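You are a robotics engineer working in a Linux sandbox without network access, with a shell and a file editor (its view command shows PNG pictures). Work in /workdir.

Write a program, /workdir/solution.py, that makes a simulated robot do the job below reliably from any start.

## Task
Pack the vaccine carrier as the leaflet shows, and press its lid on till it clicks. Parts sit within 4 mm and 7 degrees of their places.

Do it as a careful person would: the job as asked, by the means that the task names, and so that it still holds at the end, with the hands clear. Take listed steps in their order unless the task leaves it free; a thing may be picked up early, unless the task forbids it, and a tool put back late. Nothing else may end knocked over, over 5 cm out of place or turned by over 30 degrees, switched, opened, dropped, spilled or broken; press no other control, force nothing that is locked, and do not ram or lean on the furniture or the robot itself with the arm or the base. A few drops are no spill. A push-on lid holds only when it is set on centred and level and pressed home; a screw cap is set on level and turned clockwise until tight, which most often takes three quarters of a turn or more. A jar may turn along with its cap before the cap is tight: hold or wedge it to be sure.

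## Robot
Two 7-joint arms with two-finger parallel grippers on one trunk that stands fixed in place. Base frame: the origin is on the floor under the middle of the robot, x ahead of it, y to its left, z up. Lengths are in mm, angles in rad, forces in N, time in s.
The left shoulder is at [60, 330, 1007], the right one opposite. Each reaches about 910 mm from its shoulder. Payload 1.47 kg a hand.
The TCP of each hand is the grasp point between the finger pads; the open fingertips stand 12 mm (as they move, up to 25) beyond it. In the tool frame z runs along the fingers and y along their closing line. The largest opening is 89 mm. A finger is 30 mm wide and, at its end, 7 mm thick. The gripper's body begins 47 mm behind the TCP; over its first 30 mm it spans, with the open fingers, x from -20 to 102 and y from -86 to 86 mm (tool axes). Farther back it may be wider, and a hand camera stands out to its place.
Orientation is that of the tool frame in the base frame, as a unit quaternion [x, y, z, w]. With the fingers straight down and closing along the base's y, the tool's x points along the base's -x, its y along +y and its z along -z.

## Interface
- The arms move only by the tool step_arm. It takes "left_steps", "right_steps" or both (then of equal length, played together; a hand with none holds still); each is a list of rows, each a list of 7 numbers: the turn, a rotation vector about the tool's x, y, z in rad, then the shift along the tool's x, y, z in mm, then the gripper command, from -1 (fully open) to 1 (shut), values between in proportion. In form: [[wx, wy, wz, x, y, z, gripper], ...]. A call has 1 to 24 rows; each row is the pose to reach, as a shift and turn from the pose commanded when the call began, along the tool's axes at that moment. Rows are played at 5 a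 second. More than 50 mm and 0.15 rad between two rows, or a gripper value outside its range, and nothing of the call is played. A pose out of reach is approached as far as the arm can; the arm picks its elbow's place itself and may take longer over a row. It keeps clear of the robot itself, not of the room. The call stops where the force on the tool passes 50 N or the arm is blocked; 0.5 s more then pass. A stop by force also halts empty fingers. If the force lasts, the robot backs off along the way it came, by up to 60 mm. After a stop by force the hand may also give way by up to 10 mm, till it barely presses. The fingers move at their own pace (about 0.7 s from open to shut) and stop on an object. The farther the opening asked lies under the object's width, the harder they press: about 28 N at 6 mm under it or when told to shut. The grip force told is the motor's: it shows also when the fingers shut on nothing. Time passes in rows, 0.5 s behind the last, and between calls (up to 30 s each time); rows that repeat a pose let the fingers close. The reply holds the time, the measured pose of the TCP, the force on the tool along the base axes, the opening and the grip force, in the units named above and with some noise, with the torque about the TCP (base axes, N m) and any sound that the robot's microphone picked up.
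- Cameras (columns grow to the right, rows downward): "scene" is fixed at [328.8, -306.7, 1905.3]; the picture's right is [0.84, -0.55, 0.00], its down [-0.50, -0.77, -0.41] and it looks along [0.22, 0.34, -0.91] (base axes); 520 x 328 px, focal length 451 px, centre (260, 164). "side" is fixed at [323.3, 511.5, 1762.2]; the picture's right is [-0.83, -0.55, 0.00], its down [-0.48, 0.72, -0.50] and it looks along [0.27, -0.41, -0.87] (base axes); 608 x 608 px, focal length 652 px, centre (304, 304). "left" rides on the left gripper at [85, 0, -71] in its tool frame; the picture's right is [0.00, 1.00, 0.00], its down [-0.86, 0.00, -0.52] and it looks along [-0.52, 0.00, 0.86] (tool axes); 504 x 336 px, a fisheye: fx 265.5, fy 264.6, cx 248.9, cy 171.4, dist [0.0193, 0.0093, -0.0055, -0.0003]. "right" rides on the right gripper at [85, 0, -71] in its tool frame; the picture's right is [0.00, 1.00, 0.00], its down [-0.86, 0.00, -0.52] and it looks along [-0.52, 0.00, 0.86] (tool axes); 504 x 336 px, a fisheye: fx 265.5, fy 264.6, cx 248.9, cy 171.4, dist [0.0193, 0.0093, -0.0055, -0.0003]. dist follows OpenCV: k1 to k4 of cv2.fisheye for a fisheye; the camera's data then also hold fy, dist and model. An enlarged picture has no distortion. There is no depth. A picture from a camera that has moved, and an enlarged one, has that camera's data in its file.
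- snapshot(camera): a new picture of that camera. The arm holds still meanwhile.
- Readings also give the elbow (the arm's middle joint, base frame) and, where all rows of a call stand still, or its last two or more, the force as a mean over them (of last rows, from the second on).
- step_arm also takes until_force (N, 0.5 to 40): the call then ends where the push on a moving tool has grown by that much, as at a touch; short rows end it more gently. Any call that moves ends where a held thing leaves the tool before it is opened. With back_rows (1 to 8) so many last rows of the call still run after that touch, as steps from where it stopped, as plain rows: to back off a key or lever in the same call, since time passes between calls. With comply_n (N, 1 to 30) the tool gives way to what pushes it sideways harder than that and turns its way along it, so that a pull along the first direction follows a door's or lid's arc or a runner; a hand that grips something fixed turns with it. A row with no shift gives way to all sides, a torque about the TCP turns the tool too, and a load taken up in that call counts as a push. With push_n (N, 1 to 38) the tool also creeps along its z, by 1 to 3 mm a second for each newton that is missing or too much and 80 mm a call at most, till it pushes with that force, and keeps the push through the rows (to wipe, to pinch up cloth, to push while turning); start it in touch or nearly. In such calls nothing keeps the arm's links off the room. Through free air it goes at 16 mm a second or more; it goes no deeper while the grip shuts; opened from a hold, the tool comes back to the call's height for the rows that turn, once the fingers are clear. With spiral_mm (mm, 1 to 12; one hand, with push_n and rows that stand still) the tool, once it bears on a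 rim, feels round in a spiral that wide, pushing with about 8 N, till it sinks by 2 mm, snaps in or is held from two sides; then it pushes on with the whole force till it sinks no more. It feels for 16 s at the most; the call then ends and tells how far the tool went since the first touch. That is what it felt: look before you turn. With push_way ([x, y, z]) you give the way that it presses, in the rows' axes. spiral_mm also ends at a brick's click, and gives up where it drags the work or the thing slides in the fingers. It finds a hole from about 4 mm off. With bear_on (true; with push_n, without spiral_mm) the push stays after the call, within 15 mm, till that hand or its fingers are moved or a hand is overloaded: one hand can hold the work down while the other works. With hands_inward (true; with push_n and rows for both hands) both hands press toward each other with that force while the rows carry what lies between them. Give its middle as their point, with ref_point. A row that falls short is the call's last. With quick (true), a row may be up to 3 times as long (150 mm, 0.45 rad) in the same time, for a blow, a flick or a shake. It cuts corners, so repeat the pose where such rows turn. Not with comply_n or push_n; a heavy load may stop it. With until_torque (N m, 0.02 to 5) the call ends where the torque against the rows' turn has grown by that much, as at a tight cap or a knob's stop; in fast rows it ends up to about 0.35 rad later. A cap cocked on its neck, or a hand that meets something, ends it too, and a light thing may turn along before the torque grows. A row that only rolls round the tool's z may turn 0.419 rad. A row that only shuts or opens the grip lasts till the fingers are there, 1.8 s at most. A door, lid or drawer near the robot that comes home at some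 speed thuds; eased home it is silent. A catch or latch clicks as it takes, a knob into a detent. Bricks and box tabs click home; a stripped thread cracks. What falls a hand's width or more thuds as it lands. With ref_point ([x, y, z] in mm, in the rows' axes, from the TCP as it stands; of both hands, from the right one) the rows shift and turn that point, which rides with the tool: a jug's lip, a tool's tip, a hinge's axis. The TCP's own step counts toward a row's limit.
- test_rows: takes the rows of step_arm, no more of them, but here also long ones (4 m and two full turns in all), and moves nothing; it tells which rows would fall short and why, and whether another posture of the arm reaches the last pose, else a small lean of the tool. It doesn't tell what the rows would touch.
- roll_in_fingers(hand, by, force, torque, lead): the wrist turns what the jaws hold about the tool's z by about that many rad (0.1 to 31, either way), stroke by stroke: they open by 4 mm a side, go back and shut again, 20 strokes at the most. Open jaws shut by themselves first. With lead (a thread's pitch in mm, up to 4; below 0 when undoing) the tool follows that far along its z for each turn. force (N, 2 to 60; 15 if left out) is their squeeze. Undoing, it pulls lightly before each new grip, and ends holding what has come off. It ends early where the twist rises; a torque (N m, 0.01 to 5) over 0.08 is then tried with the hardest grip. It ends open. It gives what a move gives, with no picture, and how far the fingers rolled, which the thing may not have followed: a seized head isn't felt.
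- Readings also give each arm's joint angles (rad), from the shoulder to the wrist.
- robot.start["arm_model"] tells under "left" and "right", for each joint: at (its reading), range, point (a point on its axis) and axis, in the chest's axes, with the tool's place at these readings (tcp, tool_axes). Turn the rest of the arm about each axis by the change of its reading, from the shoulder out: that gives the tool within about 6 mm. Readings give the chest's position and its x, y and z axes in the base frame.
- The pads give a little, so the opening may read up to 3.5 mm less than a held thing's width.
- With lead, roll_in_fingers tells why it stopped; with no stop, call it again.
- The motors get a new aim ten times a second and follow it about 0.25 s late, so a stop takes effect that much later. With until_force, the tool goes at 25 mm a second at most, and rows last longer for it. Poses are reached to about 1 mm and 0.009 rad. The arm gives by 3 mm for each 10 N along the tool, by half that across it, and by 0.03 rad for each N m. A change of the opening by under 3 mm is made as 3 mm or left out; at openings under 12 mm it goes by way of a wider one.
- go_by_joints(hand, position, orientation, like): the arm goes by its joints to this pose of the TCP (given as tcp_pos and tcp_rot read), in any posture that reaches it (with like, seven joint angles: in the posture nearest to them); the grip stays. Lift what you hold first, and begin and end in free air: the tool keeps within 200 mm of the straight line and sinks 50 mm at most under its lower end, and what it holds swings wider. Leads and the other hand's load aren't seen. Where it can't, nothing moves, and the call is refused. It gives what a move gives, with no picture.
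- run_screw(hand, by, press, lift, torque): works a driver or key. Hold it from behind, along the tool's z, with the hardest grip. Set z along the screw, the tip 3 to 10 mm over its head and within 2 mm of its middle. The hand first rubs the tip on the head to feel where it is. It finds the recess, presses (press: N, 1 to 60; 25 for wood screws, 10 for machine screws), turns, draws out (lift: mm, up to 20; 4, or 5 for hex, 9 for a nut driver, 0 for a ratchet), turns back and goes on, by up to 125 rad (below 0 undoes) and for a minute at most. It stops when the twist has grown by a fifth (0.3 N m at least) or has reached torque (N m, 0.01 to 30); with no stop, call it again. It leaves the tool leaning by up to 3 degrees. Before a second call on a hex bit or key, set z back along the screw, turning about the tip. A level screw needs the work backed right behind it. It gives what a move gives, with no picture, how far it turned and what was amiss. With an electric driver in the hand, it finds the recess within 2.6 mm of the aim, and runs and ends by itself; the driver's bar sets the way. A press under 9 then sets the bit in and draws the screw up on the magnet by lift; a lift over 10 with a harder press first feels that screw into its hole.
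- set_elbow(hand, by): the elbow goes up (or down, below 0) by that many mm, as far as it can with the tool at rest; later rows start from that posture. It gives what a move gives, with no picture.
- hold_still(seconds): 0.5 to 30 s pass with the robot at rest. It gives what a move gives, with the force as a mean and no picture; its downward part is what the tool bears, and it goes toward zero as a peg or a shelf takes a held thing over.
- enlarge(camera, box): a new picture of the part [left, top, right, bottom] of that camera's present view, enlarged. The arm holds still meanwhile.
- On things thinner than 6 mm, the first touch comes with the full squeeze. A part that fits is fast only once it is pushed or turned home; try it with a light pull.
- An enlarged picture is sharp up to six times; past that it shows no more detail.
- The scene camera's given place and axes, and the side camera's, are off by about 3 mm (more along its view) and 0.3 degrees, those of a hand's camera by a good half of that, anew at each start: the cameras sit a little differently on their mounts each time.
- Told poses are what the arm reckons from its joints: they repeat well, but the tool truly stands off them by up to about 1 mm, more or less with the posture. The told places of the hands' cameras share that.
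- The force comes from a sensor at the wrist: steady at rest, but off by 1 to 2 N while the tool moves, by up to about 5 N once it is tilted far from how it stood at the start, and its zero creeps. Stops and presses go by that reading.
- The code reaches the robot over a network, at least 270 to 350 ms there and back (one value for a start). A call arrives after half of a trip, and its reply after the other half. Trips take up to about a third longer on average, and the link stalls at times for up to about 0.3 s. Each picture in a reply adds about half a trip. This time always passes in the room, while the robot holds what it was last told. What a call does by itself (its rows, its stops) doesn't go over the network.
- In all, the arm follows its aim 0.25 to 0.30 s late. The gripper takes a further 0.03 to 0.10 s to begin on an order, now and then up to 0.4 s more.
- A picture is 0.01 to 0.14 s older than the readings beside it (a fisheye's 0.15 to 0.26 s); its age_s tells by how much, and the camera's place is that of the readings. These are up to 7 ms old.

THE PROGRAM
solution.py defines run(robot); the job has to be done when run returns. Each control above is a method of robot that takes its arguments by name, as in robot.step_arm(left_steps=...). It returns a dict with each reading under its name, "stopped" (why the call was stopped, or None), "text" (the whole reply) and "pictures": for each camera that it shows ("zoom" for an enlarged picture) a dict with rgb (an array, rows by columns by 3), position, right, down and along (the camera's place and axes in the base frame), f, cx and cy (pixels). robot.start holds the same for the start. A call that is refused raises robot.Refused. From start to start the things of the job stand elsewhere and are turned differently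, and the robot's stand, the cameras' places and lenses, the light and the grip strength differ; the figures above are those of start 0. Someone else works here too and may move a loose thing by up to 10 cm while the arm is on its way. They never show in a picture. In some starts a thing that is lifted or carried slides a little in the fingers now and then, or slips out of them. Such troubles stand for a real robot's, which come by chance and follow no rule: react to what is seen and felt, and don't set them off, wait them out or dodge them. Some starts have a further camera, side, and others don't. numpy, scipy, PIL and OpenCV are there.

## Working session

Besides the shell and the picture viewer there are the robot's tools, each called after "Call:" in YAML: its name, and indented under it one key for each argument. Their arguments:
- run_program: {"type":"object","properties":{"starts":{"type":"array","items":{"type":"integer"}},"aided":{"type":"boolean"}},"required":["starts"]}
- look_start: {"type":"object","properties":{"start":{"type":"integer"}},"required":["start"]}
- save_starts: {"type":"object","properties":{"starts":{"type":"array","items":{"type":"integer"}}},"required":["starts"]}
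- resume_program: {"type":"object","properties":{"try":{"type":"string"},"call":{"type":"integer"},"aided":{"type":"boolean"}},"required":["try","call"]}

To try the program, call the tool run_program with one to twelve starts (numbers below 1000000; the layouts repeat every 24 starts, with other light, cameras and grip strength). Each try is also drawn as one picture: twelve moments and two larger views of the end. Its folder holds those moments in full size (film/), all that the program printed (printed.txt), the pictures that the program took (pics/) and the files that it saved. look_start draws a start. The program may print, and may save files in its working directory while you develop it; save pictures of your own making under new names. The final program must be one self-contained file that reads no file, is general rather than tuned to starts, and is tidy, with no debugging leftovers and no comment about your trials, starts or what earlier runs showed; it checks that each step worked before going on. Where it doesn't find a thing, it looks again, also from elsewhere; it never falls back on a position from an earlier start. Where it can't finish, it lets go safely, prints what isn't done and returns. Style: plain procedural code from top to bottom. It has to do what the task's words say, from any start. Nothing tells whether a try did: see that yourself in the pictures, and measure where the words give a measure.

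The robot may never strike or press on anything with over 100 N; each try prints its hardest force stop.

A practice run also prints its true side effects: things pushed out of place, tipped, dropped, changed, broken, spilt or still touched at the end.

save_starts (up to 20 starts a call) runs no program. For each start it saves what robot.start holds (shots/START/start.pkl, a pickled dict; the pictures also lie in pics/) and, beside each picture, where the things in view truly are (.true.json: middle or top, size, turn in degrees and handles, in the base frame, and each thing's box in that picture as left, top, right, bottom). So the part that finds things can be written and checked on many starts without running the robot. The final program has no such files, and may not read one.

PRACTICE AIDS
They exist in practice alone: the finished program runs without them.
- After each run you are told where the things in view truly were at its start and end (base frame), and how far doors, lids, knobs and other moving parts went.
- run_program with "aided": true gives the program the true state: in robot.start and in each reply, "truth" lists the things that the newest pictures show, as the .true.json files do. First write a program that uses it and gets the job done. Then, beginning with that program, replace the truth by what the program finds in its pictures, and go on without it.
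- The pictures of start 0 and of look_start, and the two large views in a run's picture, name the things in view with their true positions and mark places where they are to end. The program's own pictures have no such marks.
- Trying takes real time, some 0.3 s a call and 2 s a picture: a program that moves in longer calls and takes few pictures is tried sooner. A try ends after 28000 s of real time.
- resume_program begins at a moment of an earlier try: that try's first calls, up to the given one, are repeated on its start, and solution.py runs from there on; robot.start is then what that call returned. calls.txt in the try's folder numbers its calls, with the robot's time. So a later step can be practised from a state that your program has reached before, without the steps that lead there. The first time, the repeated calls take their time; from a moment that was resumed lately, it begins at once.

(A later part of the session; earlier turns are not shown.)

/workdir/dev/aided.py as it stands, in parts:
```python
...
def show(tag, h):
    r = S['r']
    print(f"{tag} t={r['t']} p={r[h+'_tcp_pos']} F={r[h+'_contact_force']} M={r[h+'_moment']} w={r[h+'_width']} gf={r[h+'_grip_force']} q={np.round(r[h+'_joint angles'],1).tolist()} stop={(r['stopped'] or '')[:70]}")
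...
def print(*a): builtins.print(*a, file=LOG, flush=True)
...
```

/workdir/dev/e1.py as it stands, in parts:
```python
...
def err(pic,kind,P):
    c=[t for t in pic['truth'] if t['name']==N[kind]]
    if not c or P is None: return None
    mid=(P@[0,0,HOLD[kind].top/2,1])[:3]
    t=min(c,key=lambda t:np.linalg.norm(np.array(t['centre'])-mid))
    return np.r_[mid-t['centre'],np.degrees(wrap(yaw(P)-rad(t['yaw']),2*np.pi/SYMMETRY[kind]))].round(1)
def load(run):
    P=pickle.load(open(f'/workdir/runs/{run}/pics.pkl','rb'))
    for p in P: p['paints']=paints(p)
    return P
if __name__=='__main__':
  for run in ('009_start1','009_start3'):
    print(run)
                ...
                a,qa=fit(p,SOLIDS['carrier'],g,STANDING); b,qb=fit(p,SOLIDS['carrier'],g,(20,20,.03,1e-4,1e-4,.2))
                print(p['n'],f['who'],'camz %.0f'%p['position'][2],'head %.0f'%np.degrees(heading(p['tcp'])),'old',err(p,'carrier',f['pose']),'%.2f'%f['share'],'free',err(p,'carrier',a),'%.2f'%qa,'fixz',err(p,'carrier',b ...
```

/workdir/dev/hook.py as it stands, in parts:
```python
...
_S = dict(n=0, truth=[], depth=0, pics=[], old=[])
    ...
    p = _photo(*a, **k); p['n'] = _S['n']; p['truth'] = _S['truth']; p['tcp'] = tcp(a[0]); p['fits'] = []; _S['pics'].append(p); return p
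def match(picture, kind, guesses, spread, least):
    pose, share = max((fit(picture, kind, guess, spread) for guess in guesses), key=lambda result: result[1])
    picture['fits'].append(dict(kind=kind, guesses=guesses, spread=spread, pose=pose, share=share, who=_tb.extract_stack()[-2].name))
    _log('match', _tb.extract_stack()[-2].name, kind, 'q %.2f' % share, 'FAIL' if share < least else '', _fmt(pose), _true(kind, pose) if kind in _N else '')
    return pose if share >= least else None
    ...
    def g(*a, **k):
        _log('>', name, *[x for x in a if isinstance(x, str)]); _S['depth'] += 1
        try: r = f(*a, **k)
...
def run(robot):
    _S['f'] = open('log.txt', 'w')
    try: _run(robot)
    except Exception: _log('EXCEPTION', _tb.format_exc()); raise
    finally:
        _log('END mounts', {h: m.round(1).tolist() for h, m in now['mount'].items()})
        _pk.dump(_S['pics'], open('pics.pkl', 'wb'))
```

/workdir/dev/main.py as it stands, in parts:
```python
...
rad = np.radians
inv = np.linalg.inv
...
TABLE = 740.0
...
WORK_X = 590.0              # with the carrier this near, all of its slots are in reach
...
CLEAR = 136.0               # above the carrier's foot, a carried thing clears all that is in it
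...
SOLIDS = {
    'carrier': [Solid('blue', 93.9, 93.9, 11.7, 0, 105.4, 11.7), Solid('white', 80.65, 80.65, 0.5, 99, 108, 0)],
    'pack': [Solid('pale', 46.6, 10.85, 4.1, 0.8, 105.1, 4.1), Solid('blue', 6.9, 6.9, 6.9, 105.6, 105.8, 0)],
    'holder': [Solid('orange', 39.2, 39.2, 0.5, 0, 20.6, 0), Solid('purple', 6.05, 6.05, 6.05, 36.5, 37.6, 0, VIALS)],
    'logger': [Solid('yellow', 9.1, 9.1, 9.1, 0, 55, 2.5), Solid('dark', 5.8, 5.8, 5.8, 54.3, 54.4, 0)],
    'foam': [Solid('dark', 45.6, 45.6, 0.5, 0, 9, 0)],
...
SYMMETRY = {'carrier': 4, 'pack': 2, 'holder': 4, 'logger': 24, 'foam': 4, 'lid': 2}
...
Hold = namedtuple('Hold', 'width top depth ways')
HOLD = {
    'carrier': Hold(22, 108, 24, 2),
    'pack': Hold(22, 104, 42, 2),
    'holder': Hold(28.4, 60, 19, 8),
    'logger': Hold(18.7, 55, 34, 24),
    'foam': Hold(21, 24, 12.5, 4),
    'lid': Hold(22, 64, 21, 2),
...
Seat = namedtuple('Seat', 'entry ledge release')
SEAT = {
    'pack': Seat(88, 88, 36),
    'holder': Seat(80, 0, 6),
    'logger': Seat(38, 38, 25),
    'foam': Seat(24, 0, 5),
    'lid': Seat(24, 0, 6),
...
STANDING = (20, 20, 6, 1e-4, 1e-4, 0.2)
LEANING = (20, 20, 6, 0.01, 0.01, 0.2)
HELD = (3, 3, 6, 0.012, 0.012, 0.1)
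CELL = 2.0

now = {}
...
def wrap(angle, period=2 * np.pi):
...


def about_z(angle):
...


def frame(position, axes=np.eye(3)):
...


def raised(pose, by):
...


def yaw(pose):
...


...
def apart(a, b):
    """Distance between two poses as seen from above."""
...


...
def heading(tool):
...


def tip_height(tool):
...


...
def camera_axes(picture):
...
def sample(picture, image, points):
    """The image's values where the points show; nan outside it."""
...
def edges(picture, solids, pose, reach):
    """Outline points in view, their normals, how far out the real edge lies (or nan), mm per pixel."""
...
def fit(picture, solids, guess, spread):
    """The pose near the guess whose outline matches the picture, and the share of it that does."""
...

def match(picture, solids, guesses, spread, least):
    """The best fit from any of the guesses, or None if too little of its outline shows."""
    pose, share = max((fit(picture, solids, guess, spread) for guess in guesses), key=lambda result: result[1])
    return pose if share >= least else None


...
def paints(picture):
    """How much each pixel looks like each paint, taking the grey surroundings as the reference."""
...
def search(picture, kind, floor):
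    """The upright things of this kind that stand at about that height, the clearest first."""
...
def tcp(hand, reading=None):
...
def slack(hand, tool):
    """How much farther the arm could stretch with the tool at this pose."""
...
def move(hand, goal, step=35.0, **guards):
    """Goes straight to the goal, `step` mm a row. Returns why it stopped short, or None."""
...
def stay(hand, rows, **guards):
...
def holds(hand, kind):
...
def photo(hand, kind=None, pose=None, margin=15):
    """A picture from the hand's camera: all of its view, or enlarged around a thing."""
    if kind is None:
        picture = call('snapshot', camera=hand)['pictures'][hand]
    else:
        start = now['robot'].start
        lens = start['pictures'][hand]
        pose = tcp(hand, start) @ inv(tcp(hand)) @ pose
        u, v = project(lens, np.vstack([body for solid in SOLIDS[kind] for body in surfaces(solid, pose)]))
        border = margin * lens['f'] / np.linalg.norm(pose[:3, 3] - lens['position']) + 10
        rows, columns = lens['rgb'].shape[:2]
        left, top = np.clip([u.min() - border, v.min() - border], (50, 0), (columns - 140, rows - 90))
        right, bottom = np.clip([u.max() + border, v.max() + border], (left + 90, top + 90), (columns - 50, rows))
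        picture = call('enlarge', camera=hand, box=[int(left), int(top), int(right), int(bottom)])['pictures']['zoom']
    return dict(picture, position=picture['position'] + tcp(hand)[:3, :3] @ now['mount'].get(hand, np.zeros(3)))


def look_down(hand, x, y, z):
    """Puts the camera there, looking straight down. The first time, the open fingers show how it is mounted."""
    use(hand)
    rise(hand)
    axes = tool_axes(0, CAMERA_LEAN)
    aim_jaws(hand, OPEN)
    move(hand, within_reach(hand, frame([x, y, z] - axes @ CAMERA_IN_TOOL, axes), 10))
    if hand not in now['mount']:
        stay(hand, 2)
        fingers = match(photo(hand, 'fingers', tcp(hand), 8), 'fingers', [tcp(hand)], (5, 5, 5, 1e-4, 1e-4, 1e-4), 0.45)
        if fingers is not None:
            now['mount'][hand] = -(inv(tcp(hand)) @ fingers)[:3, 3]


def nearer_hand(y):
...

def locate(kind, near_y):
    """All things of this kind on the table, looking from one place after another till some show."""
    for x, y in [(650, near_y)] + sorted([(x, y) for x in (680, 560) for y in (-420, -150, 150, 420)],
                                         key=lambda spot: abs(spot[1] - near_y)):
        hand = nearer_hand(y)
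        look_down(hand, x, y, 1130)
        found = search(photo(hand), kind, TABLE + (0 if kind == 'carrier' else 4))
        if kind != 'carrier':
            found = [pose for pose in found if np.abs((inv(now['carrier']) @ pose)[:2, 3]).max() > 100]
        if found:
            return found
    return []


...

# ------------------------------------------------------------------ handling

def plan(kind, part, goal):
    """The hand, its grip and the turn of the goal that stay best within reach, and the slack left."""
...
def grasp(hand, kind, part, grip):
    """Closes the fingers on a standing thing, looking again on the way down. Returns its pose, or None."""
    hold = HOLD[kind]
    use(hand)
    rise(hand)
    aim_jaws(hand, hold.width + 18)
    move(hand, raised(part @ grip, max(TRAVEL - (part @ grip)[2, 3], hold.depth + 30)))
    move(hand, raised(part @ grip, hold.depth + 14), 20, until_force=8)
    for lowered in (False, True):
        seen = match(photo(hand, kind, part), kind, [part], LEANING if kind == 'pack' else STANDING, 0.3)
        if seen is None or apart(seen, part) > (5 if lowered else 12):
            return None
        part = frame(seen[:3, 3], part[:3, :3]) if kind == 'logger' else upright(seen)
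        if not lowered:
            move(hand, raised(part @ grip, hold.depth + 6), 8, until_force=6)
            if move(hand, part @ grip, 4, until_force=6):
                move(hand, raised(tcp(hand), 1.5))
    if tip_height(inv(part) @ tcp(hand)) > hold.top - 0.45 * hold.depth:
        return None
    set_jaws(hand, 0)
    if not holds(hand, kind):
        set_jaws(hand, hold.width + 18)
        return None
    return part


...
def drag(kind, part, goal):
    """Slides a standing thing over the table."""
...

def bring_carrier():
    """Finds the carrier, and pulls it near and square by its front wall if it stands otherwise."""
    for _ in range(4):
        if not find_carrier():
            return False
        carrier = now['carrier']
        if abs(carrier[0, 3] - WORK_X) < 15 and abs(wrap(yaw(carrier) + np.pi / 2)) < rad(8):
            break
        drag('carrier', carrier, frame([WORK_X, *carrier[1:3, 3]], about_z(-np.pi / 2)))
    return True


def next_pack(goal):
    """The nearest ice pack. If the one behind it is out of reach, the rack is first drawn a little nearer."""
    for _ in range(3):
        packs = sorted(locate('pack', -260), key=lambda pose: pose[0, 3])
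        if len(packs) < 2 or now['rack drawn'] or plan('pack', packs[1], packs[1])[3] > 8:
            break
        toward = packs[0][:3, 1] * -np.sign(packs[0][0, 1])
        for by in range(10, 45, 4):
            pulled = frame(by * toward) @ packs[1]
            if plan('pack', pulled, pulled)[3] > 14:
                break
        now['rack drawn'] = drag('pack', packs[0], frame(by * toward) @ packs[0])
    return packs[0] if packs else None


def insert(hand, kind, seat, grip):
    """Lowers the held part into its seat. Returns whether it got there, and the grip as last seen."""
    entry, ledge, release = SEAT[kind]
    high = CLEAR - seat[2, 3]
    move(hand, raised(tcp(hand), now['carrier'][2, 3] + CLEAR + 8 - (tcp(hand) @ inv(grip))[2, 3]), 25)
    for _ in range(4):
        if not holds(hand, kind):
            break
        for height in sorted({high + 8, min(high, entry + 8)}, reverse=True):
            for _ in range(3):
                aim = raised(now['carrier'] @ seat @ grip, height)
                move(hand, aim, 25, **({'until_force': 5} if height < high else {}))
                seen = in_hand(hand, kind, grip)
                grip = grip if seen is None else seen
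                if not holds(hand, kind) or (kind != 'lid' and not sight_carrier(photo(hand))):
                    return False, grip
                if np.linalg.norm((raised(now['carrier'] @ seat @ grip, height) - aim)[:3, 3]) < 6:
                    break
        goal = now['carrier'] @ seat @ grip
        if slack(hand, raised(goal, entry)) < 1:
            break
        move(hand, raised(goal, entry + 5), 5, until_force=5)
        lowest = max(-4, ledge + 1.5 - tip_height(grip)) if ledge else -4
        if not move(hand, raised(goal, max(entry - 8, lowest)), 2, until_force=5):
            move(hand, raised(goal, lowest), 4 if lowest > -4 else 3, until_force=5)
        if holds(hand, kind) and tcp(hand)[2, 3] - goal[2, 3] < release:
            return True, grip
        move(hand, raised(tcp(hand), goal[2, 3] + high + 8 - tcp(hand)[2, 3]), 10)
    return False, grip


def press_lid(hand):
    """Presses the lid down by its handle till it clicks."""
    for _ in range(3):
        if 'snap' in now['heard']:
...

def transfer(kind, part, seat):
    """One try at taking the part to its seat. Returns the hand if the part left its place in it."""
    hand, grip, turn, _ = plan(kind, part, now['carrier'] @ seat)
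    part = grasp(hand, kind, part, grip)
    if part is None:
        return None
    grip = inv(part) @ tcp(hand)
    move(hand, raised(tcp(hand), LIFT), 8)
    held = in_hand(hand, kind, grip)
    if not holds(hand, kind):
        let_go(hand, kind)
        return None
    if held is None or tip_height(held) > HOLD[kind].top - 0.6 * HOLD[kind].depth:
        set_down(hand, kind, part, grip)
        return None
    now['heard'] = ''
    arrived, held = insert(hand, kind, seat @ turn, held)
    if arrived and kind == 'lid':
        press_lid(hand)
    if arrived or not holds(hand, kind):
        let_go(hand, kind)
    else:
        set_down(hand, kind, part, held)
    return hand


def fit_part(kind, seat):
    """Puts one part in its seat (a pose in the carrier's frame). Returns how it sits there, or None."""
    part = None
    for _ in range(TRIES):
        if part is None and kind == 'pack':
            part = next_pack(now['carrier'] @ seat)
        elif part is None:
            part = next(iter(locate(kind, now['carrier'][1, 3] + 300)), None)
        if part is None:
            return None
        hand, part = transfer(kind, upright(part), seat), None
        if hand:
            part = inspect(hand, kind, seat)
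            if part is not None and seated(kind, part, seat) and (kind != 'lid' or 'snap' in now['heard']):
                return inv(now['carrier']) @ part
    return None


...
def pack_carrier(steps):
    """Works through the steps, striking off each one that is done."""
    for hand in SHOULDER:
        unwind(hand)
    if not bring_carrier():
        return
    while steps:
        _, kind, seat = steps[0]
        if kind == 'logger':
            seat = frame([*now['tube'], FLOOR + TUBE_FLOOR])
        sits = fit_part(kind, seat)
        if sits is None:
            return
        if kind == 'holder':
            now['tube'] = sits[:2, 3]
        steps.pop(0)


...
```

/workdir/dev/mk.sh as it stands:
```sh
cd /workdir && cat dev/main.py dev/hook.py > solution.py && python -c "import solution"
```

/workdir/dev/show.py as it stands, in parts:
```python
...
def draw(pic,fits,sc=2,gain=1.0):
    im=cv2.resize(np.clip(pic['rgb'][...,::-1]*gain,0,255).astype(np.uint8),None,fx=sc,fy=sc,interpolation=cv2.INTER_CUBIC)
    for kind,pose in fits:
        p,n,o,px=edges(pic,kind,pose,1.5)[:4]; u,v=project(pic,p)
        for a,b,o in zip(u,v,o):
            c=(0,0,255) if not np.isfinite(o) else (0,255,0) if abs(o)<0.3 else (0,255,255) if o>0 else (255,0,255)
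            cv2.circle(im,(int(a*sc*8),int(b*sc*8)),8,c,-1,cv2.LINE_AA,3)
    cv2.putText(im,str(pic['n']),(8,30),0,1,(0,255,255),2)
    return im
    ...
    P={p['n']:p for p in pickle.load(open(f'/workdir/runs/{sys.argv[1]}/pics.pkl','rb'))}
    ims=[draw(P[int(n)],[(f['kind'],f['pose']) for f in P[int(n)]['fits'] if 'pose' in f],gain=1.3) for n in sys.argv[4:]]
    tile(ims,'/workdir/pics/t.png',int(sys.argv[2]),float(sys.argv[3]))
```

```bash
cd /workdir && grep -n "" runs/009_start3/log.txt | cut -c1-175 | sed -n '104,175p'; tail -1 runs/009_start3/log.txt; grep fingers runs/009_start3/log.txt
```

```text
104:[128 t=227]   < inspect True rel [-0.6, -0.4, 1.3] yaw -0.2 tilt 0.0
105:[128 t=227] < fit_part ok
106:[128 t=227] > fit_part holder
107:[133 t=236]   match look_down fingers q 0.68  [613.7, 144.0, 1024.4] yaw 0.2 tilt 31.2 
108:[134 t=236]   search holder 1 [577.0, 188.7, 742.1] yaw 4.6 tilt 0.0 ERR [-0.0, -0.3, -1.9] yaw -0.4 ttilt 0;
109:[134 t=236]   plan holder left lean 10 slack 28.4 head [-40.0, -45.0]
110:[134 t=236]   > grasp left holder
111:[137 t=246]     match grasp holder q 0.81  [575.9, 190.0, 743.0] yaw 4.7 tilt 0.0 ERR [-1.1, 1.0, -1.0] yaw -0.3 ttilt 0
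112:[140 t=249]     match grasp holder q 0.64  [575.8, 190.0, 743.0] yaw 4.7 tilt 0.0 ERR [-1.2, 1.0, -1.0] yaw -0.3 ttilt 0
113:[141 t=251]   < grasp [575.8, 190.0, 743.0] yaw 4.7 tilt 0.0
114:[143 t=253]   match in_hand holder q 0.71  [576.5, 190.1, 774.4] yaw 4.6 tilt 0.4 ERR [-0.5, -0.1, 0.4] yaw -0.4 ttilt 0
115:[143 t=253]   in_hand change [0.8, -0.7, 1.2] yaw -0.1 tilt 0.4 depth 20.2 w 28.2 gf 27.9
116:[143 t=253]   > insert left holder
117:[146 t=260]     match in_hand holder q 0.68  [591.2, -156.1, 883.0] yaw 0.2 tilt 0.3 ERR [-0.9, -0.1, 0.0] yaw 0.2 ttilt 0
118:[146 t=260]     in_hand change [-0.1, -0.2, -0.0] yaw 0.1 tilt 0.2 depth 20.1 w 28.2 gf 28.0
119:[147 t=260]     match sight_carrier carrier q 0.80  [591.4, -157.9, 739.3] yaw -89.9 tilt 0.0 ERR [0.4, -0.9, -0.7] yaw 0.1 ttilt 0
120:[149 t=264]     match in_hand holder q 0.69  [591.5, -158.0, 846.4] yaw 0.3 tilt 0.5 ERR [-1.2, -0.0, -0.6] yaw 0.3 ttilt 0
121:[149 t=264]     in_hand change [-0.8, 0.7, -0.4] yaw 0.1 tilt 0.7 depth 19.9 w 28.2 gf 28.0
122:[150 t=264]     match sight_carrier carrier q 0.77  [591.5, -158.2, 738.9] yaw -89.9 tilt 0.0 ERR [0.5, -1.2, -1.1] yaw 0.1 ttilt 0
123:[154 t=275]     STOP stopped in row 1 (left hand): the force on the tool changed by as much as was asked; the c [([588.4, -154.5, 828.8], [-0.1, -0.1, 0.5])]
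124:[154 t=275]   < insert True rel [0.1, -0.0, 2.4] yaw 0.2 tilt 0.1
125:[157 t=280]   > inspect left holder
126:[159 t=283]     match sight_carrier carrier q 0.96  [590.9, -158.9, 739.8] yaw -89.9 tilt 0.0 ERR [-0.1, -1.9, -0.2] yaw 0.1 ttilt 0
127:[160 t=283]     match inspect holder q 0.68  [593.2, -160.1, 760.0] yaw -89.9 tilt 0.1 ERR [0.1, -1.1, 0.0] yaw 0.1 ttilt 0
128:[160 t=283]   < inspect True rel [1.2, 2.3, 0.3] yaw 0.0 tilt 0.1
129:[160 t=283] < fit_part ok
130:[160 t=283] > fit_part logger
131:[163 t=288]   search logger 1 [604.5, 109.7, 744.5] yaw -0.0 tilt 0.0 ERR [-0.5, -1.3, 1.0] yaw -6.0 ttilt 0;
132:[163 t=288]   plan logger right lean 0 slack 20.8 head [45.0, 15.0]
133:[163 t=288]   > grasp right logger
134:[167 t=303]     match grasp logger q 0.96  [605.0, 111.8, 744.9] yaw -0.3 tilt 0.0 ERR [-0.0, 0.8, 1.4] yaw -6.3 ttilt 0
135:[170 t=307]     match grasp logger q 0.84  [605.0, 112.1, 744.8] yaw 0.4 tilt 0.0 ERR [-0.0, 1.1, 1.3] yaw -5.6 ttilt 0
136:[171 t=309]   < grasp [605.0, 112.1, 744.8] yaw -0.0 tilt 0.0
137:[173 t=311]   match in_hand logger q 0.60  [605.1, 111.2, 774.6] yaw 0.3 tilt 0.2 ERR [0.1, 0.1, 0.1] yaw -5.7 ttilt 0
138:[173 t=311]   in_hand change [0.4, -0.7, -0.5] yaw 0.3 tilt 0.3 depth 33.2 w 18.2 gf 27.3
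139:[173 t=311]   > insert right logger
140:[176 t=317]     match in_hand logger q 0.66  [593.4, -159.2, 884.8] yaw -29.4 tilt 0.4 ERR [0.3, 1.0, 0.3] yaw -5.4 ttilt 0
141:[176 t=317]     in_hand change [-0.1, 0.3, -0.2] yaw 0.2 tilt 0.1 depth 33.1 w 18.2 gf 27.5
142:[177 t=317]     match sight_carrier carrier q 0.77  [591.6, -155.9, 738.1] yaw -90.0 tilt 0.0 ERR [0.6, 1.1, -1.9] yaw -0.0 ttilt 0
143:[179 t=321]     match in_hand logger q 0.60  [594.6, -157.5, 826.4] yaw -29.6 tilt 0.1 ERR [0.6, -0.5, 0.9] yaw -4.6 ttilt 0
144:[179 t=321]     in_hand change [0.8, -0.8, -0.0] yaw 0.4 tilt 0.2 depth 33.1 w 18.2 gf 27.9
145:[180 t=321]     match sight_carrier carrier q 0.48  [591.6, -158.6, 740.4] yaw -90.0 tilt 0.0 ERR [0.6, -1.6, 0.4] yaw 0.0 ttilt 0
146:[183 t=327]   < insert True rel [-0.2, 1.0, 17.8] yaw 0.4 tilt 0.1
147:[184 t=328]   MOVED temperature logger 18 to [593.0, -158.0, 809.0] -52.0 0
148:[186 t=331]   > inspect right logger
149:[188 t=334]     match sight_carrier carrier q 0.98  [590.5, -156.7, 739.5] yaw -90.0 tilt 0.0 ERR [-0.5, 0.3, -0.5] yaw -0.0 ttilt 0
150:[189 t=334]     match inspect logger q 1.00  [593.1, -157.9, 784.1] yaw -90.3 tilt 0.0 ERR [0.1, 0.1, 2.6] yaw 6.7 ttilt 0
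151:[189 t=334]   < inspect True rel [0.0, 0.3, 2.6] yaw -0.3 tilt 0.0
152:[189 t=334] < fit_part ok
153:[189 t=334] > fit_part foam
154:[193 t=342]   search foam 2 [590.7, 30.7, 744.5] yaw 4.7 tilt 0.0 ERR [0.7, -1.3, 0.5] yaw -0.3 ttilt 0; [579.1, -253.8, 743.3] yaw -0.3 tilt 0.0 ERR [-10.9, -285.8, -0.7]
155:[193 t=342]   plan foam right lean 0 slack 79.8 head [5.0, -0.0]
156:[193 t=342]   > grasp right foam
157:[197 t=358]     match grasp foam q 0.75  [590.1, 32.3, 745.0] yaw 4.5 tilt 0.0 ERR [0.1, 0.3, 1.0] yaw -0.5 ttilt 0
158:[200 t=361]     match grasp foam q 0.67  [589.8, 32.4, 745.3] yaw 4.5 tilt 0.0 ERR [-0.2, 0.4, 1.3] yaw -0.5 ttilt 0
159:[201 t=363]   < grasp [589.8, 32.4, 745.3] yaw 4.5 tilt 0.0
160:[203 t=365]   match in_hand foam q 0.66  [578.4, 24.5, 744.7] yaw 4.5 tilt 0.0 ERR [-11.6, -8.5, -29.3] yaw -0.5 ttilt 0
161:[203 t=365]   in_hand change [-12.0, -8.0, -30.7] yaw -0.1 tilt 0.1 depth -18.4 w 13.4 gf 28.1
162:[203 t=365]   > set_down right foam
163:[204 t=369]     STOP stopped in row 12 (right hand): the force on the tool changed by as much as was asked; the [([590.5, 32.5, 781.7], [0.3, 0.1, 0.4])]
164:[207 t=374]   < set_down 
165:[210 t=380]   search foam 2 [591.6, 30.9, 745.4] yaw 4.5 tilt 0.0 ERR [0.6, -1.1, 1.4] yaw -0.5 ttilt 0; [579.5, -252.8, 743.8] yaw 0.2 tilt 0.0 ERR [-11.5, -284.8, -0.2] 
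166:[210 t=380]   plan foam right lean 0 slack 78.8 head [4.0, -0.0]
167:[210 t=380]   > grasp right foam
168:[214 t=397]     match grasp foam q 0.74  [590.1, 32.5, 745.2] yaw 4.4 tilt 0.0 ERR [-0.9, 0.5, 1.2] yaw -0.6 ttilt 0
169:[217 t=400]     match grasp foam q 0.66  [590.5, 32.6, 745.4] yaw 4.4 tilt 0.0 ERR [-0.5, 0.6, 1.4] yaw -0.6 ttilt 0
170:[218 t=403]   < grasp [590.5, 32.6, 745.4] yaw 4.4 tilt 0.0
171:[220 t=405]   match in_hand foam q 0.67  [578.3, 23.4, 741.7] yaw 4.0 tilt 0.3 ERR [-11.6, -8.6, -31.3] yaw -0.0 ttilt 0
172:[220 t=405]   in_hand change [-11.8, -7.7, -32.4] yaw -0.5 tilt 0.1 depth -20.2 w 13.1 gf 28.1
173:[220 t=405]   > set_down right foam
174:[221 t=408]     STOP stopped in row 11 (right hand): the force on the tool changed by as much as was asked; the [([591.1, 33.5, 782.1], [-0.3, 0.2, 0.3])]
175:[224 t=413]   < set_down 
[293 t=571] END mounts {'right': [-0.5, 2.0, 5.2], 'left': [0.7, -0.2, 0.3]}
[5 t=12] match look_down fingers q 0.72  [613.5, -18.9, 1030.7] yaw -0.3 tilt 31.0 
[133 t=236]   match look_down fingers q 0.68  [613.7, 144.0, 1024.4] yaw 0.2 tilt 31.2 
```

```bash
cd /workdir && cat > dev/e2.py <<'E'
from e1 import *
for run,pairs in (('009_start1',[(47,63),(47,66),(47,47),(74,103),(172,189),(172,201),(172,172),(215,231),(215,234),(215,237),(114,130)]),('009_start3',[(46,62),(46,65),(46,46),(73,89),(100,117)])):
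    P={p['n']:p for p in load(run)}
    for a,b in pairs:
        C=[f for f in P[a]['fits'] if f['kind']=='carrier'][0]['pose']
        p=P[b]; out=[]
        for sol in SOLIDS['carrier']:
            pts,n,o,px=edges(p,[sol],C,3)
            loc=pts-C[:3,3]
            for name,m in (('+x',loc[:,0]>abs(loc[:,1])+15),('-x',-loc[:,0]>abs(loc[:,1])+15),('+y',loc[:,1]>abs(loc[:,0])+15),('-y',-loc[:,1]>abs(loc[:,0])+15)):
                m&=np.isfinite(o)
                if m.sum()>12:
                    ray=pts[m]-p['position']; ax=0 if 'x' in name else 1; sg=1 if '+' in name else -1
                    ang=np.degrees(np.median(np.arctan2(sg*ray[:,ax],-ray[:,2])))
                    out.append(f"{sol.paint[0]}{name} {ang:.0f}d {np.median(o[m]):+.2f}")
        print(run[-1],a,b,' | '.join(out))
E
cd dev && python e2.py
```

```text
1 47 63 b+x 2d +1.06 | b-x 41d -1.12 | b+y 37d -0.64 | b-y 10d +0.36 | w+x -1d +1.43 | w-x 40d -2.09 | w+y 36d -0.64 | w-y 6d +0.24
1 47 66 b+x 3d +1.32 | b-x 45d -1.56 | b+y 41d -0.79 | b-y 11d +0.36 | w+x -1d +1.52 | w-x 45d -2.76 | w+y 40d -1.02 | w-y 7d +0.27
1 47 47 b+x 21d +0.02 | b-x 22d +0.10 | b+y 21d -0.15 | b-y 22d -0.07 | w+x 19d +0.18 | w-x 20d +0.06 | w+y 19d +0.04 | w-y 20d -0.01
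1 74 103 b+x 3d +1.08 | b-x 40d -1.05 | b+y 9d +0.95 | b-y 36d -0.87 | w+x -0d +1.57 | w-x 40d -1.82 | w+y 6d +1.00 | w-y 35d -0.96
1 172 189 b+x 8d +1.16 | b-x 46d +1.22 | b+y 40d -0.92 | b-y 18d +0.26 | w+x 3d +0.92 | w-y 15d +0.27
1 172 201 b+x 6d +1.27 | b-x 46d +0.91 | b+y 39d -0.65 | b-y 18d +0.03 | w+x 2d +1.11 | w-y 15d +0.08
1 172 172 b+x 21d +0.05 | b-x 23d +0.08 | b+y 22d -0.10 | b-y 22d -0.04 | w+x 19d +0.08 | w-x 21d +0.07 | w+y 20d +0.01 | w-y 20d -0.03
1 215 231 b+x 4d +1.34 | b+y 33d -0.66 | b-y 30d -0.97 | w+x -1d +1.20 | w+y 32d +0.04 | w-y 28d -0.31
1 215 234 b+x 4d +1.41 | b-x 47d -1.81 | b+y 30d -0.79 | b-y 27d -0.52 | w+x -1d +1.36 | w+y 29d -0.16 | w-y 25d +0.06
1 215 237 b+x 4d +1.33 | b-x 44d -1.32 | b+y 28d -0.47 | b-y 25d -0.36 | w+x -0d +1.28 | w+y 26d +0.40 | w-y 23d +0.08
1 114 130 b+x 34d +0.12 | b-x 8d +0.02 | b+y 10d +0.80 | b-y 33d -0.66 | w+x 33d +0.17 | w-x 6d +0.14 | w+y 7d +0.94
3 46 62 b+x 3d +1.33 | b-x 42d -1.61 | b+y 38d -0.96 | b-y 9d +0.66 | w+x -1d +1.58 | w-x 41d -2.39 | w+y 37d -1.06 | w-y 6d +0.55
3 46 65 b+x 3d +1.71 | b-x 46d -2.47 | b+y 42d -1.44 | b-y 10d +0.57 | w+x -2d +1.82 | w-x 46d -3.60 | w+y 41d -1.72 | w-y 7d +0.34
3 46 46 b+x 21d -0.03 | b-x 23d +0.04 | b+y 22d -0.07 | b-y 22d -0.10 | w+x 19d +0.12 | w-x 21d +0.04 | w+y 20d +0.01 | w-y 20d +0.03
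3 73 89 b+x 3d +0.77 | b-x 41d -1.11 | b+y 10d +1.45 | b-y 37d -1.63 | w+x -1d +1.01 | w-x 41d -1.82 | w+y 7d +1.21
3 100 117 b+x 35d -1.13 | b-x 9d +2.83 | b+y 8d +0.53 | b-y 36d -0.88 | w+x 34d -0.92 | w-x 6d +1.01 | w+y 4d +0.67
```

```bash
cd /workdir && cat > dev/e3.py <<'E'
from e1 import *
for run,pairs in (('009_start1',[(62,63),(102,103),(129,130),(159,160),(230,231),(236,237)]),('009_start3',[(61,62),(88,89),(146,147)])):
    P={p['n']:p for p in load(run)}
    for a,b in pairs:
        z,f=P[a],P[b]
        v,u=np.mgrid[:504,:504]+0.5
        A=camera_axes(z); pts=z['position']+200*np.dstack([(u-z['cx'])/z['f'],(v-z['cy'])/z['f'],np.ones_like(u)])@A
        w=np.nan_to_num(sample(f,np.float32(f['rgb']).mean(2),pts)); g=cv2.GaussianBlur(np.float32(z['rgb']).mean(2),(0,0),1.0)
        out=[]
        for (y0,x0) in ((20,20),(20,272),(272,20),(272,272)):
            W=np.eye(2,3,dtype=np.float32)
            try:
                cc,W=cv2.findTransformECC(g[y0:y0+212,x0:x0+212].copy(),w[y0:y0+212,x0:x0+212].copy(),W,cv2.MOTION_TRANSLATION)
                out.append((W[:,2]*f['f']/z['f']).round(2).tolist())
            except Exception as e: out.append(None)
        print(run,a,b,'f %.0f'%z['f'],np.round(out,2).tolist(), np.round(z['position']-f['position'],2))
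E
cd dev && python e3.py
```

```text
009_start1 62 63 f 423 [[-0.25, 0.03], [-0.11, -0.12], [-0.37, 0.09], [-0.12, 0.24]] [-0.1  0.2 -0.2]
009_start1 102 103 f 422 [[-0.61, 0.09], [-0.25, -0.21], [-0.02, 0.11], [0.07, 0.14]] [0.  0.3 0.1]
009_start1 129 130 f 461 [[-0.33, -0.45], [-0.07, -0.38], [-0.4, 0.01], [-0.32, 0.09]] [0. 0. 0.]
009_start1 159 160 f 506 [[-0.09, 0.09], [-0.34, 0.27], [-0.28, -0.16], [-0.39, -0.13]] [ 0.1 -0.2  0.1]
009_start1 230 231 f 369 [[-0.26, -0.01], [-0.36, 0.13], [-0.55, -0.07], [-0.43, -0.13]] [ 0.  -0.3  0. ]
009_start1 236 237 f 489 [[-0.22, -0.25], [-0.28, 0.12], [-0.18, -0.11], [-0.2, -0.23]] [0.  0.  0.1]
009_start3 61 62 f 423 [[-0.45, -0.19], [0.19, -0.1], [-0.39, 0.17], [-0.21, -0.04]] [ 0.   0.2 -0.1]
009_start3 88 89 f 421 [[-0.25, -0.15], [0.08, -0.39], [-0.27, -0.16], [-0.14, -0.18]] [-0.2  0.1  0. ]
009_start3 146 147 f 425 [[-0.23, -0.09], [-0.16, -0.1], [-0.23, -0.16], [-0.18, -0.26]] [0. 0. 0.]
```

```bash
cd /workdir && cat > dev/e4.py <<'E'
from e1 import *
R={r:{p['n']:p for p in load(r)} for r in ('009_start1','009_start3')}
pairs=[('009_start1',a,b) for a,b in [(47,63),(47,66),(74,103),(172,189),(215,234),(215,237),(114,130)]]+[('009_start3',a,b) for a,b in [(46,62),(46,65),(73,89),(100,117)]]
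def cf(p,d,pitch=0):
    q=dict(p,position=p['position']+p['tcp'][:3,:3]@d)
    g=[f for f in p['fits'] if f['kind']=='carrier'][0]['pose']
    return fit(q,SOLIDS['carrier'],g,STANDING)
for d in ([0,0,0],[0,0,2],[0,0,-2],[1.5,0,0],[-1.5,0,0]):
    D=[];T=[]
    for r,a,b in pairs:
        A,qa=cf(R[r][a],d);B,qb=cf(R[r][b],d)
        D.append(np.r_[about_z(-heading(R[r][b]['tcp']))@(B-A)[:3,3],qb]); T.append(err(R[r][a],'carrier',A))
    print(d,np.round(np.mean(D,0),2),np.round(np.std(D,0),2),'top',np.mean(T,0).round(2))
    if d==[0,0,0]: print(np.round(D,2))
E
cd dev && python e4.py
```

```text
[0, 0, 0] [ 1.22  0.09 -0.71  0.74] [0.31 0.71 0.44 0.07] top [-0.42  0.66 -0.36  0.3 ]
[[ 1.21 -0.41 -0.55  0.81]
 [ 1.41 -0.5  -0.87  0.74]
 [ 1.28  0.94 -0.27  0.74]
 [ 1.19  0.13 -0.74  0.66]
 [ 1.42 -0.2  -1.19  0.75]
 [ 1.29 -0.08 -0.67  0.85]
 [ 0.84  0.    0.19  0.64]
 [ 1.46 -0.68 -0.87  0.82]
 [ 1.78 -0.72 -1.59  0.75]
 [ 0.9   1.45 -0.75  0.73]
 [ 0.64  1.12 -0.45  0.61]]
[0, 0, 2] [ 0.48  0.24 -0.98  0.74] [0.4  0.93 0.46 0.07] top [ 0.62  0.67 -2.06  0.3 ]
[0, 0, -2] [ 1.96 -0.05 -0.43  0.74] [0.82 0.73 0.43 0.07] top [-1.45  0.66  1.35  0.3 ]
[1.5, 0, 0] [ 1.68  0.27 -1.41  0.74] [0.32 1.02 0.54 0.07] top [0.88 0.67 0.42 0.3 ]
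[-1.5, 0, 0] [ 0.76 -0.08  0.    0.74] [0.74 0.78 0.37 0.07] top [-1.7   0.66 -1.12  0.3 ]
```

```bash
cd /workdir && python - <<'E'
s=open('dev/main.py').read()
def rep(a,b):
    global s
    assert s.count(a)==1,(a,s.count(a))
    s=s.replace(a,b)
def between(a,b,new):
    global s
    i=s.index(a); j=s.index(b,i)
    s=s[:i]+new+s[j:]
rep("'foam': Hold(21, 24, 12.5, 4)","'foam': Hold(22, 24, 12.5, 2)")
rep("'foam': Seat(24, 0, 5)","'foam': Seat(24, 0, 8)")
rep("LEANING = (20,","SLIDING = (20, 20, 0.03, 1e-4, 1e-4, 0.2)\nLEANING = (20,")
rep("""    return dict(picture, position=picture['position'] + tcp(hand)[:3, :3] @ now['mount'].get(hand, np.zeros(3)))""",
"""    position = picture['position'] + tcp(hand)[:3, :3] @ now['mount'].get(hand, np.zeros(3))
    return dict(picture, position=position, paints=paints(picture))""")
rep("""        fingers = match(photo(hand, 'fingers', tcp(hand), 8), 'fingers', [tcp(hand)], (5, 5, 5, 1e-4, 1e-4, 1e-4), 0.45)""",
"""        fingers = match(photo(hand, 'fingers', tcp(hand), 8), SOLIDS['fingers'], [tcp(hand)], MOUNTED, 0.45)""")
rep("CELL = 2.0","MOUNTED = (5, 5, 5, 1e-4, 1e-4, 1e-4)\nCELL = 2.0")
between("def locate(kind","# ------------------------------------------------------------------ handling",'''def behind_carrier(picture, pose):
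    """Whether the carrier is in the way from the camera to that pose."""
    sight = np.linspace(pose[:, 3], [*picture['position'], 1], 60) @ inv(now['carrier']).T
    return np.any((np.abs(sight[:, :2]).max(axis=1) < 100) & (sight[:, 2] < HOLD['carrier'].top))


def locate(kind, near_y):
    """All things of this kind on the table, looking from one place after another till some show."""
    for x, y in [(650, near_y)] + sorted([(x, y) for x in (680, 560) for y in (-420, -150, 150, 420)],
                                         key=lambda spot: abs(spot[1] - near_y)):
        hand = nearer_hand(y)
        look_down(hand, x, y, 1130)
        picture = photo(hand)
        found = search(picture, kind, TABLE + (0 if kind == 'carrier' else 4))
        found = [pose for pose in found if kind == 'carrier' or not behind_carrier(picture, pose)]
        if found:
            return found
    return []


def note_carrier(carrier):
    """Notes the carrier's pose, with its y axis on the side away from the robot. Returns how far it has moved."""
    carrier = frame(carrier[:3, 3], about_z(wrap(yaw(carrier), np.pi / 2) - np.pi / 2))
    before, now['carrier'] = now.get('carrier', carrier), carrier
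    return max(apart(before, carrier), 70 * abs(yaw(before) - yaw(carrier)))


def find_carrier():
    found = locate('carrier', now['carrier'][1, 3] if 'carrier' in now else -20)
    if found:
        note_carrier(found[0])
        now['viewer'] = None
    return bool(found)


def view_carrier(hand, dx=0, dy=0):
    """A sharp picture of the carrier from straight above, which also renews its place, or None."""
    for _ in range(3):
        x, y, z = now['carrier'][:3, 3]
        look_down(hand, x + dx, y + dy, z + 335)
        picture = photo(hand, 'carrier', now['carrier'], 25)
        carrier = match(picture, SOLIDS['carrier'], [now['carrier']], STANDING, 0.6)
        if carrier is not None and note_carrier(carrier) < 10:
            now['viewer'] = hand
            return picture
        if carrier is None and not find_carrier():
            break
    return None


def carrier_stays(hand):
    """Whether the carrier still stands where it was noted, as seen past the held part."""
    picture = photo(hand)
    carrier = match(picture, SOLIDS['carrier'], [now['carrier']], SLIDING, 0.35)
    if carrier is not None and apart(carrier, now['carrier']) < 4:
        return True
    now['viewer'] = None
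    return False


def inspect(hand, kind, seat):
    """The pose of the part in or over its seat, or None if there is none."""
    for dx, dy in ((0, 0), (-25, 25), (25, -25)):
        if kind == 'lid':
            look_down(hand, *now['carrier'][:3, 3] + (dx, dy, 380))
        elif (picture := view_carrier(hand, dx, dy)) is None:
            return None
        goal = now['carrier'] @ seat
        if kind in ('holder', 'logger', 'lid'):
            picture = photo(hand, kind, goal, 30)
        guesses = [raised(goal, height) for height in np.arange(0, SEAT[kind].entry + 20, 12)]
        part = match(picture, SOLIDS[kind], guesses, LEANING, 0.4)
        if part is not None:
            return part
    return None


def seated(kind, part, seat):
    error = inv(now['carrier'] @ seat) @ part
    if kind == 'lid':
        return 'snap' in now['heard'] and abs(error[2, 3]) < 8
    turned = 0 if kind == 'logger' else abs(wrap(yaw(error), 2 * np.pi / SYMMETRY[kind]))
    return np.linalg.norm(error[:2, 3]) < 3.5 and abs(error[2, 3]) < 5 and turned < rad(6)


def in_hand(hand, kind, grip):
    """The tool's pose in the frame of the thing it holds, as the camera shows it, or None."""
    if not holds(hand, kind):
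        return None
    solids, expected = SOLIDS[kind], tcp(hand) @ inv(grip)
    if kind == 'foam':
        solids = [solids[0]._replace(b=solids[0].b * now['reading'][hand + '_width'] / HOLD[kind].width)]
    slides = np.arange(0, max(HOLD[kind].top - tip_height(grip), 1), 6)
    part = match(photo(hand, kind, expected), solids, [raised(expected, -slide) for slide in slides], HELD, 0.3)
    if part is None or apart(part, expected) > 8 or tip_height(inv(part) @ tcp(hand)) > HOLD[kind].top:
        return None
    return inv(part) @ tcp(hand)


''')
rep("""        seen = match(photo(hand, kind, part), kind, [part], LEANING if kind == 'pack' else STANDING, 0.3)""",
"""        spread = {'pack': LEANING, 'carrier': SLIDING}.get(kind, STANDING)
        seen = match(photo(hand, kind, part), SOLIDS[kind], [part], spread, 0.3)""")
between("def bring_carrier():","def next_pack",'''def bring_carrier():
    """Pulls the carrier near and square by its front wall, if it doesn't stand so. False if it can't be found."""
    for _ in range(4):
        carrier = now['carrier']
        if carrier[0, 3] < WORK_X + 15 and abs(yaw(carrier) + np.pi / 2) < rad(10):
            break
        drag('carrier', carrier, frame([WORK_X, now['lane'], carrier[2, 3]], about_z(-np.pi / 2)))
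        if not find_carrier():
            return False
    return True


''')
rep("def next_pack(goal):","def next_pack():")
between("def insert(hand","def transfer(",'''def insert(hand, kind, seat, grip):
    """Lowers the held part into its seat. Returns whether it got there, and the grip as last seen."""
    entry, ledge, release = SEAT[kind]
    target, high = now['carrier'] @ seat, CLEAR + 8 - seat[2, 3]
    move(hand, raised(tcp(hand), target[2, 3] + high - (tcp(hand) @ inv(grip))[2, 3]), 25)
    for attempt in range(3):
        for height in sorted({high, min(high, entry + 10)}, reverse=True):
            move(hand, raised(target @ grip, height), 25, **({'until_force': 5} if height < high else {}))
            seen = in_hand(hand, kind, grip)
            grip = grip if seen is None else seen
            if not holds(hand, kind) or (kind != 'lid' and not carrier_stays(hand)):
                return False, grip
        goal = target @ grip
        if slack(hand, raised(goal, entry)) < 1:
            break
        lowest = max(-4, ledge + 1.5 - tip_height(grip)) if ledge else -4
        move(hand, raised(goal, entry + 5), 5, until_force=5)
        if not move(hand, raised(goal, max(entry - 8, lowest)), 2, until_force=5):
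            move(hand, raised(goal, lowest), 4 if lowest > -4 else 3, until_force=5)
        if holds(hand, kind) and tcp(hand)[2, 3] - goal[2, 3] < release:
            return True, grip
        move(hand, raised(tcp(hand), goal[2, 3] + high - tcp(hand)[2, 3]), 10)
    return False, grip


def press_lid(hand):
    """Presses the lid down by its handle till it clicks."""
    for _ in range(3):
        if 'snap' in now['heard']:
            break
        stay(hand, 12, push_n=38, push_way=(-tcp(hand)[2, :3]).tolist())


''')
rep("""    hand, grip, turn, _ = plan(kind, part, now['carrier'] @ seat)
    part = grasp(hand, kind, part, grip)
""","""    hand, grip, turn, _ = plan(kind, part, now['carrier'] @ seat)
    if now['viewer'] != hand:
        view_carrier(hand)
    part = grasp(hand, kind, part, grip)
""")
rep("""            part = next_pack(now['carrier'] @ seat)""","""            part = next_pack() if bring_carrier() else None""")
rep("""            if part is not None and seated(kind, part, seat) and (kind != 'lid' or 'snap' in now['heard']):""","""            if part is not None and seated(kind, part, seat):""")
rep("""    if not bring_carrier():
        return
    while""","""    if not find_carrier():
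        return
    now['lane'] = now['carrier'][1, 3]
    while""")
open('dev/main.py','w').write(s)
h=open('dev/hook.py').read()
h=h.replace('''def match(picture, kind, guesses, spread, least):
    pose, share = max((fit(picture, kind, guess, spread) for guess in guesses), key=lambda result: result[1])
    picture['fits'].append(dict(kind=kind,''','''def match(picture, solids, guesses, spread, least):
    kind = next(k for k, v in SOLIDS.items() if v[0].a == solids[0].a)
    pose, share = max((fit(picture, solids, guess, spread) for guess in guesses), key=lambda result: result[1])
    picture['fits'].append(dict(kind=kind, solids=solids,''')
h=h.replace("_pk.dump(_S['pics'],","_pk.dump([{k: v for k, v in p.items() if k != 'paints'} for p in _S['pics']],")
open('dev/hook.py','w').write(h)
t=open('dev/show.py').read()
t=t.replace("for kind,pose in fits:","pic['paints']=paints(pic)\n    for kind,pose in fits:").replace("(f['kind'],f['pose'])","(f.get('solids') or SOLIDS[f['kind']],f['pose'])")
open('dev/show.py','w').write(t)
E
cat > dev/e5.py <<'E'
from e1 import *
for run in ('009_start1','009_start3'):
    for p in load(run):
        for f in p['fits']:
            if f['kind']=='foam' and f['who']=='search':
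                r=search(p,'foam',744); print(run,p['n'],'search',[err(p,'foam',x).tolist() if err(p,'foam',x) is not None else None for x in r])
            if f['kind']=='logger' and f['who']=='search':
                r=search(p,'logger',744); print(run,p['n'],'logger search',[err(p,'logger',x).tolist() for x in r])
            if f['kind']=='foam' and f['who'] in('inspect','grasp'):
                P,q=max((fit(p,SOLIDS['foam'],g,f['spread']) for g in f['guesses']),key=lambda r:r[1]); print(run,p['n'],f['who'],err(p,'foam',P),'%.2f'%q, 'old',err(p,'foam',f['pose']))
            if f['kind']=='foam' and f['who']=='in_hand':
                w=12.7 if run[-1]=='1' else 13.3
                t=[t for t in p['truth'] if t['name']=='foam pad'][0]
                g=frame(np.array(t['centre'])-[0,0,12],f['guesses'][0][:3,:3])
                for W in (21.6,22):
                    S=[SOLIDS['foam'][0]._replace(b=45.6*w/W)]
                    P,q=max((fit(p,S,raised(g,-d),HELD) for d in (0,6,12)),key=lambda r:r[1]); print(run,p['n'],'in_hand',W,err(p,'foam',P),'%.2f'%q)
E
cd dev && python e5.py
```

```text
009_start1 176 logger search [[-1.2, 0.4, 0.8, -5.9]]
009_start1 218 search [[-10.4, 0.5, -1.2, -0.2], [-26.4, -328.7, 0.0, -1.0]]
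009_start1 221 grasp [-1.   0.8  0.7 -0.3] 0.85 old [-1.   0.8  0.7 -0.3]
009_start1 224 grasp [-0.9  1.3  0.9 -0.3] 0.66 old [-0.9  1.3  0.9 -0.3]
009_start1 227 in_hand 21.6 [-1.5  0.1  0.3 -0.4] 0.73
009_start1 227 in_hand 22 [-1.   0.1  1.6 -0.3] 0.73
009_start1 230 in_hand 21.6 [9.5 0.6 6.6 0.8] 0.52
009_start1 230 in_hand 22 [10.   0.6  8.6  0.7] 0.53
009_start1 233 in_hand 21.6 [11.8  0.8  0.2  0.3] 0.64
009_start1 233 in_hand 22 [12.2  0.8  1.9  0.3] 0.64
009_start1 236 in_hand 21.6 [-0.7  0.6  0.5  0.2] 0.43
009_start1 236 in_hand 22 [-0.1  0.6  2.2  0.2] 0.42
009_start1 239 in_hand 21.6 [ 0.   0.4  0.4 -0.2] 0.59
009_start1 239 in_hand 22 [ 0.5  0.4  1.8 -0.3] 0.59
009_start1 247 inspect [ 2.6 -2.  14.  -0.6] 0.85 old [ 3.3 -3.3 31.6 -1. ]
009_start1 252 grasp [ 3.4 -1.2  9.  -0.7] 0.64 old [ 7.6 -2.9 25.8 -0.5]
009_start1 255 grasp [ 5.3 -5.4 17.3 -0.8] 0.55 old [ 7.2 -2.7 22.6 -0.8]
009_start1 262 search [[0.6, -108.7, -95.3, -0.8]]
009_start1 264 search []
009_start1 266 search []
009_start1 268 search [[-10.5, -44.2, -95.5, -1.3]]
009_start1 270 search [[30.7, -44.6, -95.8, -0.4]]
009_start1 273 search [[-10.3, 35.4, -95.7, -0.7]]
009_start1 275 search [[-9.1, 33.2, -96.8, -0.9], [30.2, 33.6, -96.1, -0.2]]
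009_start1 277 search []
009_start1 279 search []
009_start3 163 logger search [[-0.5, -1.3, 1.0, -6.0]]
009_start3 193 search [[-10.9, -285.8, -0.7, -5.3], [0.7, -1.3, 0.5, -0.3]]
009_start3 197 grasp [ 0.1  0.3  1.  -0.5] 0.75 old [ 0.1  0.3  1.  -0.5]
009_start3 200 grasp [-0.2  0.4  1.3 -0.5] 0.67 old [-0.2  0.4  1.3 -0.5]
009_start3 203 in_hand 21.6 [-1.   0.4  0.5 -0.5] 0.76
009_start3 203 in_hand 22 [-0.4  0.4  1.8 -0.5] 0.75
009_start3 210 search [[0.6, -1.1, 1.4, -0.5], [-11.5, -284.8, -0.1, -4.8]]
009_start3 214 grasp [-0.9  0.5  1.2 -0.6] 0.74 old [-0.9  0.5  1.2 -0.6]
009_start3 217 grasp [-0.5  0.6  1.4 -0.6] 0.66 old [-0.5  0.6  1.4 -0.6]
009_start3 220 in_hand 21.6 [-0.6  0.1 -0.2 -0.2] 0.76
009_start3 220 in_hand 22 [-0.1  0.1  1.1 -0.2] 0.75
009_start3 227 search [[-0.1, -1.5, 0.4, -0.1], [-13.2, -286.3, -0.6, -3.2]]
009_start3 231 grasp [-0.9  0.3  1.1 -0.1] 0.75 old [-0.9  0.3  1.1 -0.1]
009_start3 234 grasp [-1.   0.4  1.3 -0.1] 0.66 old [-1.   0.4  1.3 -0.1]
009_start3 237 in_hand 21.6 [-0.6  0.8  0.9 -0.3] 0.76
009_start3 237 in_hand 22 [-0.1  0.8  2.2 -0.3] 0.75
009_start3 244 search [[0.9, -1.3, 1.1, -0.2], [-12.6, -285.9, 0.2, -3.8]]
009_start3 248 grasp [ 0.2  0.2  1.3 -0.4] 0.79 old [ 0.2  0.2  1.3 -0.4]
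009_start3 251 grasp [ 0.1  0.3  1.3 -0.4] 0.73 old [ 0.1  0.3  1.3 -0.4]
009_start3 254 in_hand 21.6 [-0.8  0.3  0.7 -0.5] 0.76
009_start3 254 in_hand 22 [-0.2  0.3  2.  -0.5] 0.75
009_start3 261 search [[0.4, -0.5, 0.9, -0.6], [-12.1, -285.3, -0.7, -4.0]]
009_start3 265 grasp [-0.5  1.   1.  -0.6] 0.77 old [-0.5  1.   1.  -0.6]
009_start3 268 grasp [-0.7  1.   1.2 -0.6] 0.66 old [-0.7  1.   1.2 -0.6]
009_start3 271 in_hand 21.6 [-1.2  0.4 -0.2 -0.7] 0.76
009_start3 271 in_hand 22 [-0.6  0.4  1.1 -0.7] 0.75
009_start3 278 search [[1.1, -2.0, 0.7, 0.3], [-11.8, -285.4, 0.2, -3.1]]
009_start3 282 grasp [ 0.2 -0.1  1.1  0.3] 0.77 old [ 0.2 -0.1  1.1  0.3]
009_start3 285 grasp [-0.3  0.4  0.9  0.4] 0.68 old [-0.3  0.4  0.9  0.4]
009_start3 288 in_hand 21.6 [-1.  -0.1 -0.  -0.5] 0.75
009_start3 288 in_hand 22 [-0.4 -0.1  1.3 -0.5] 0.75
```

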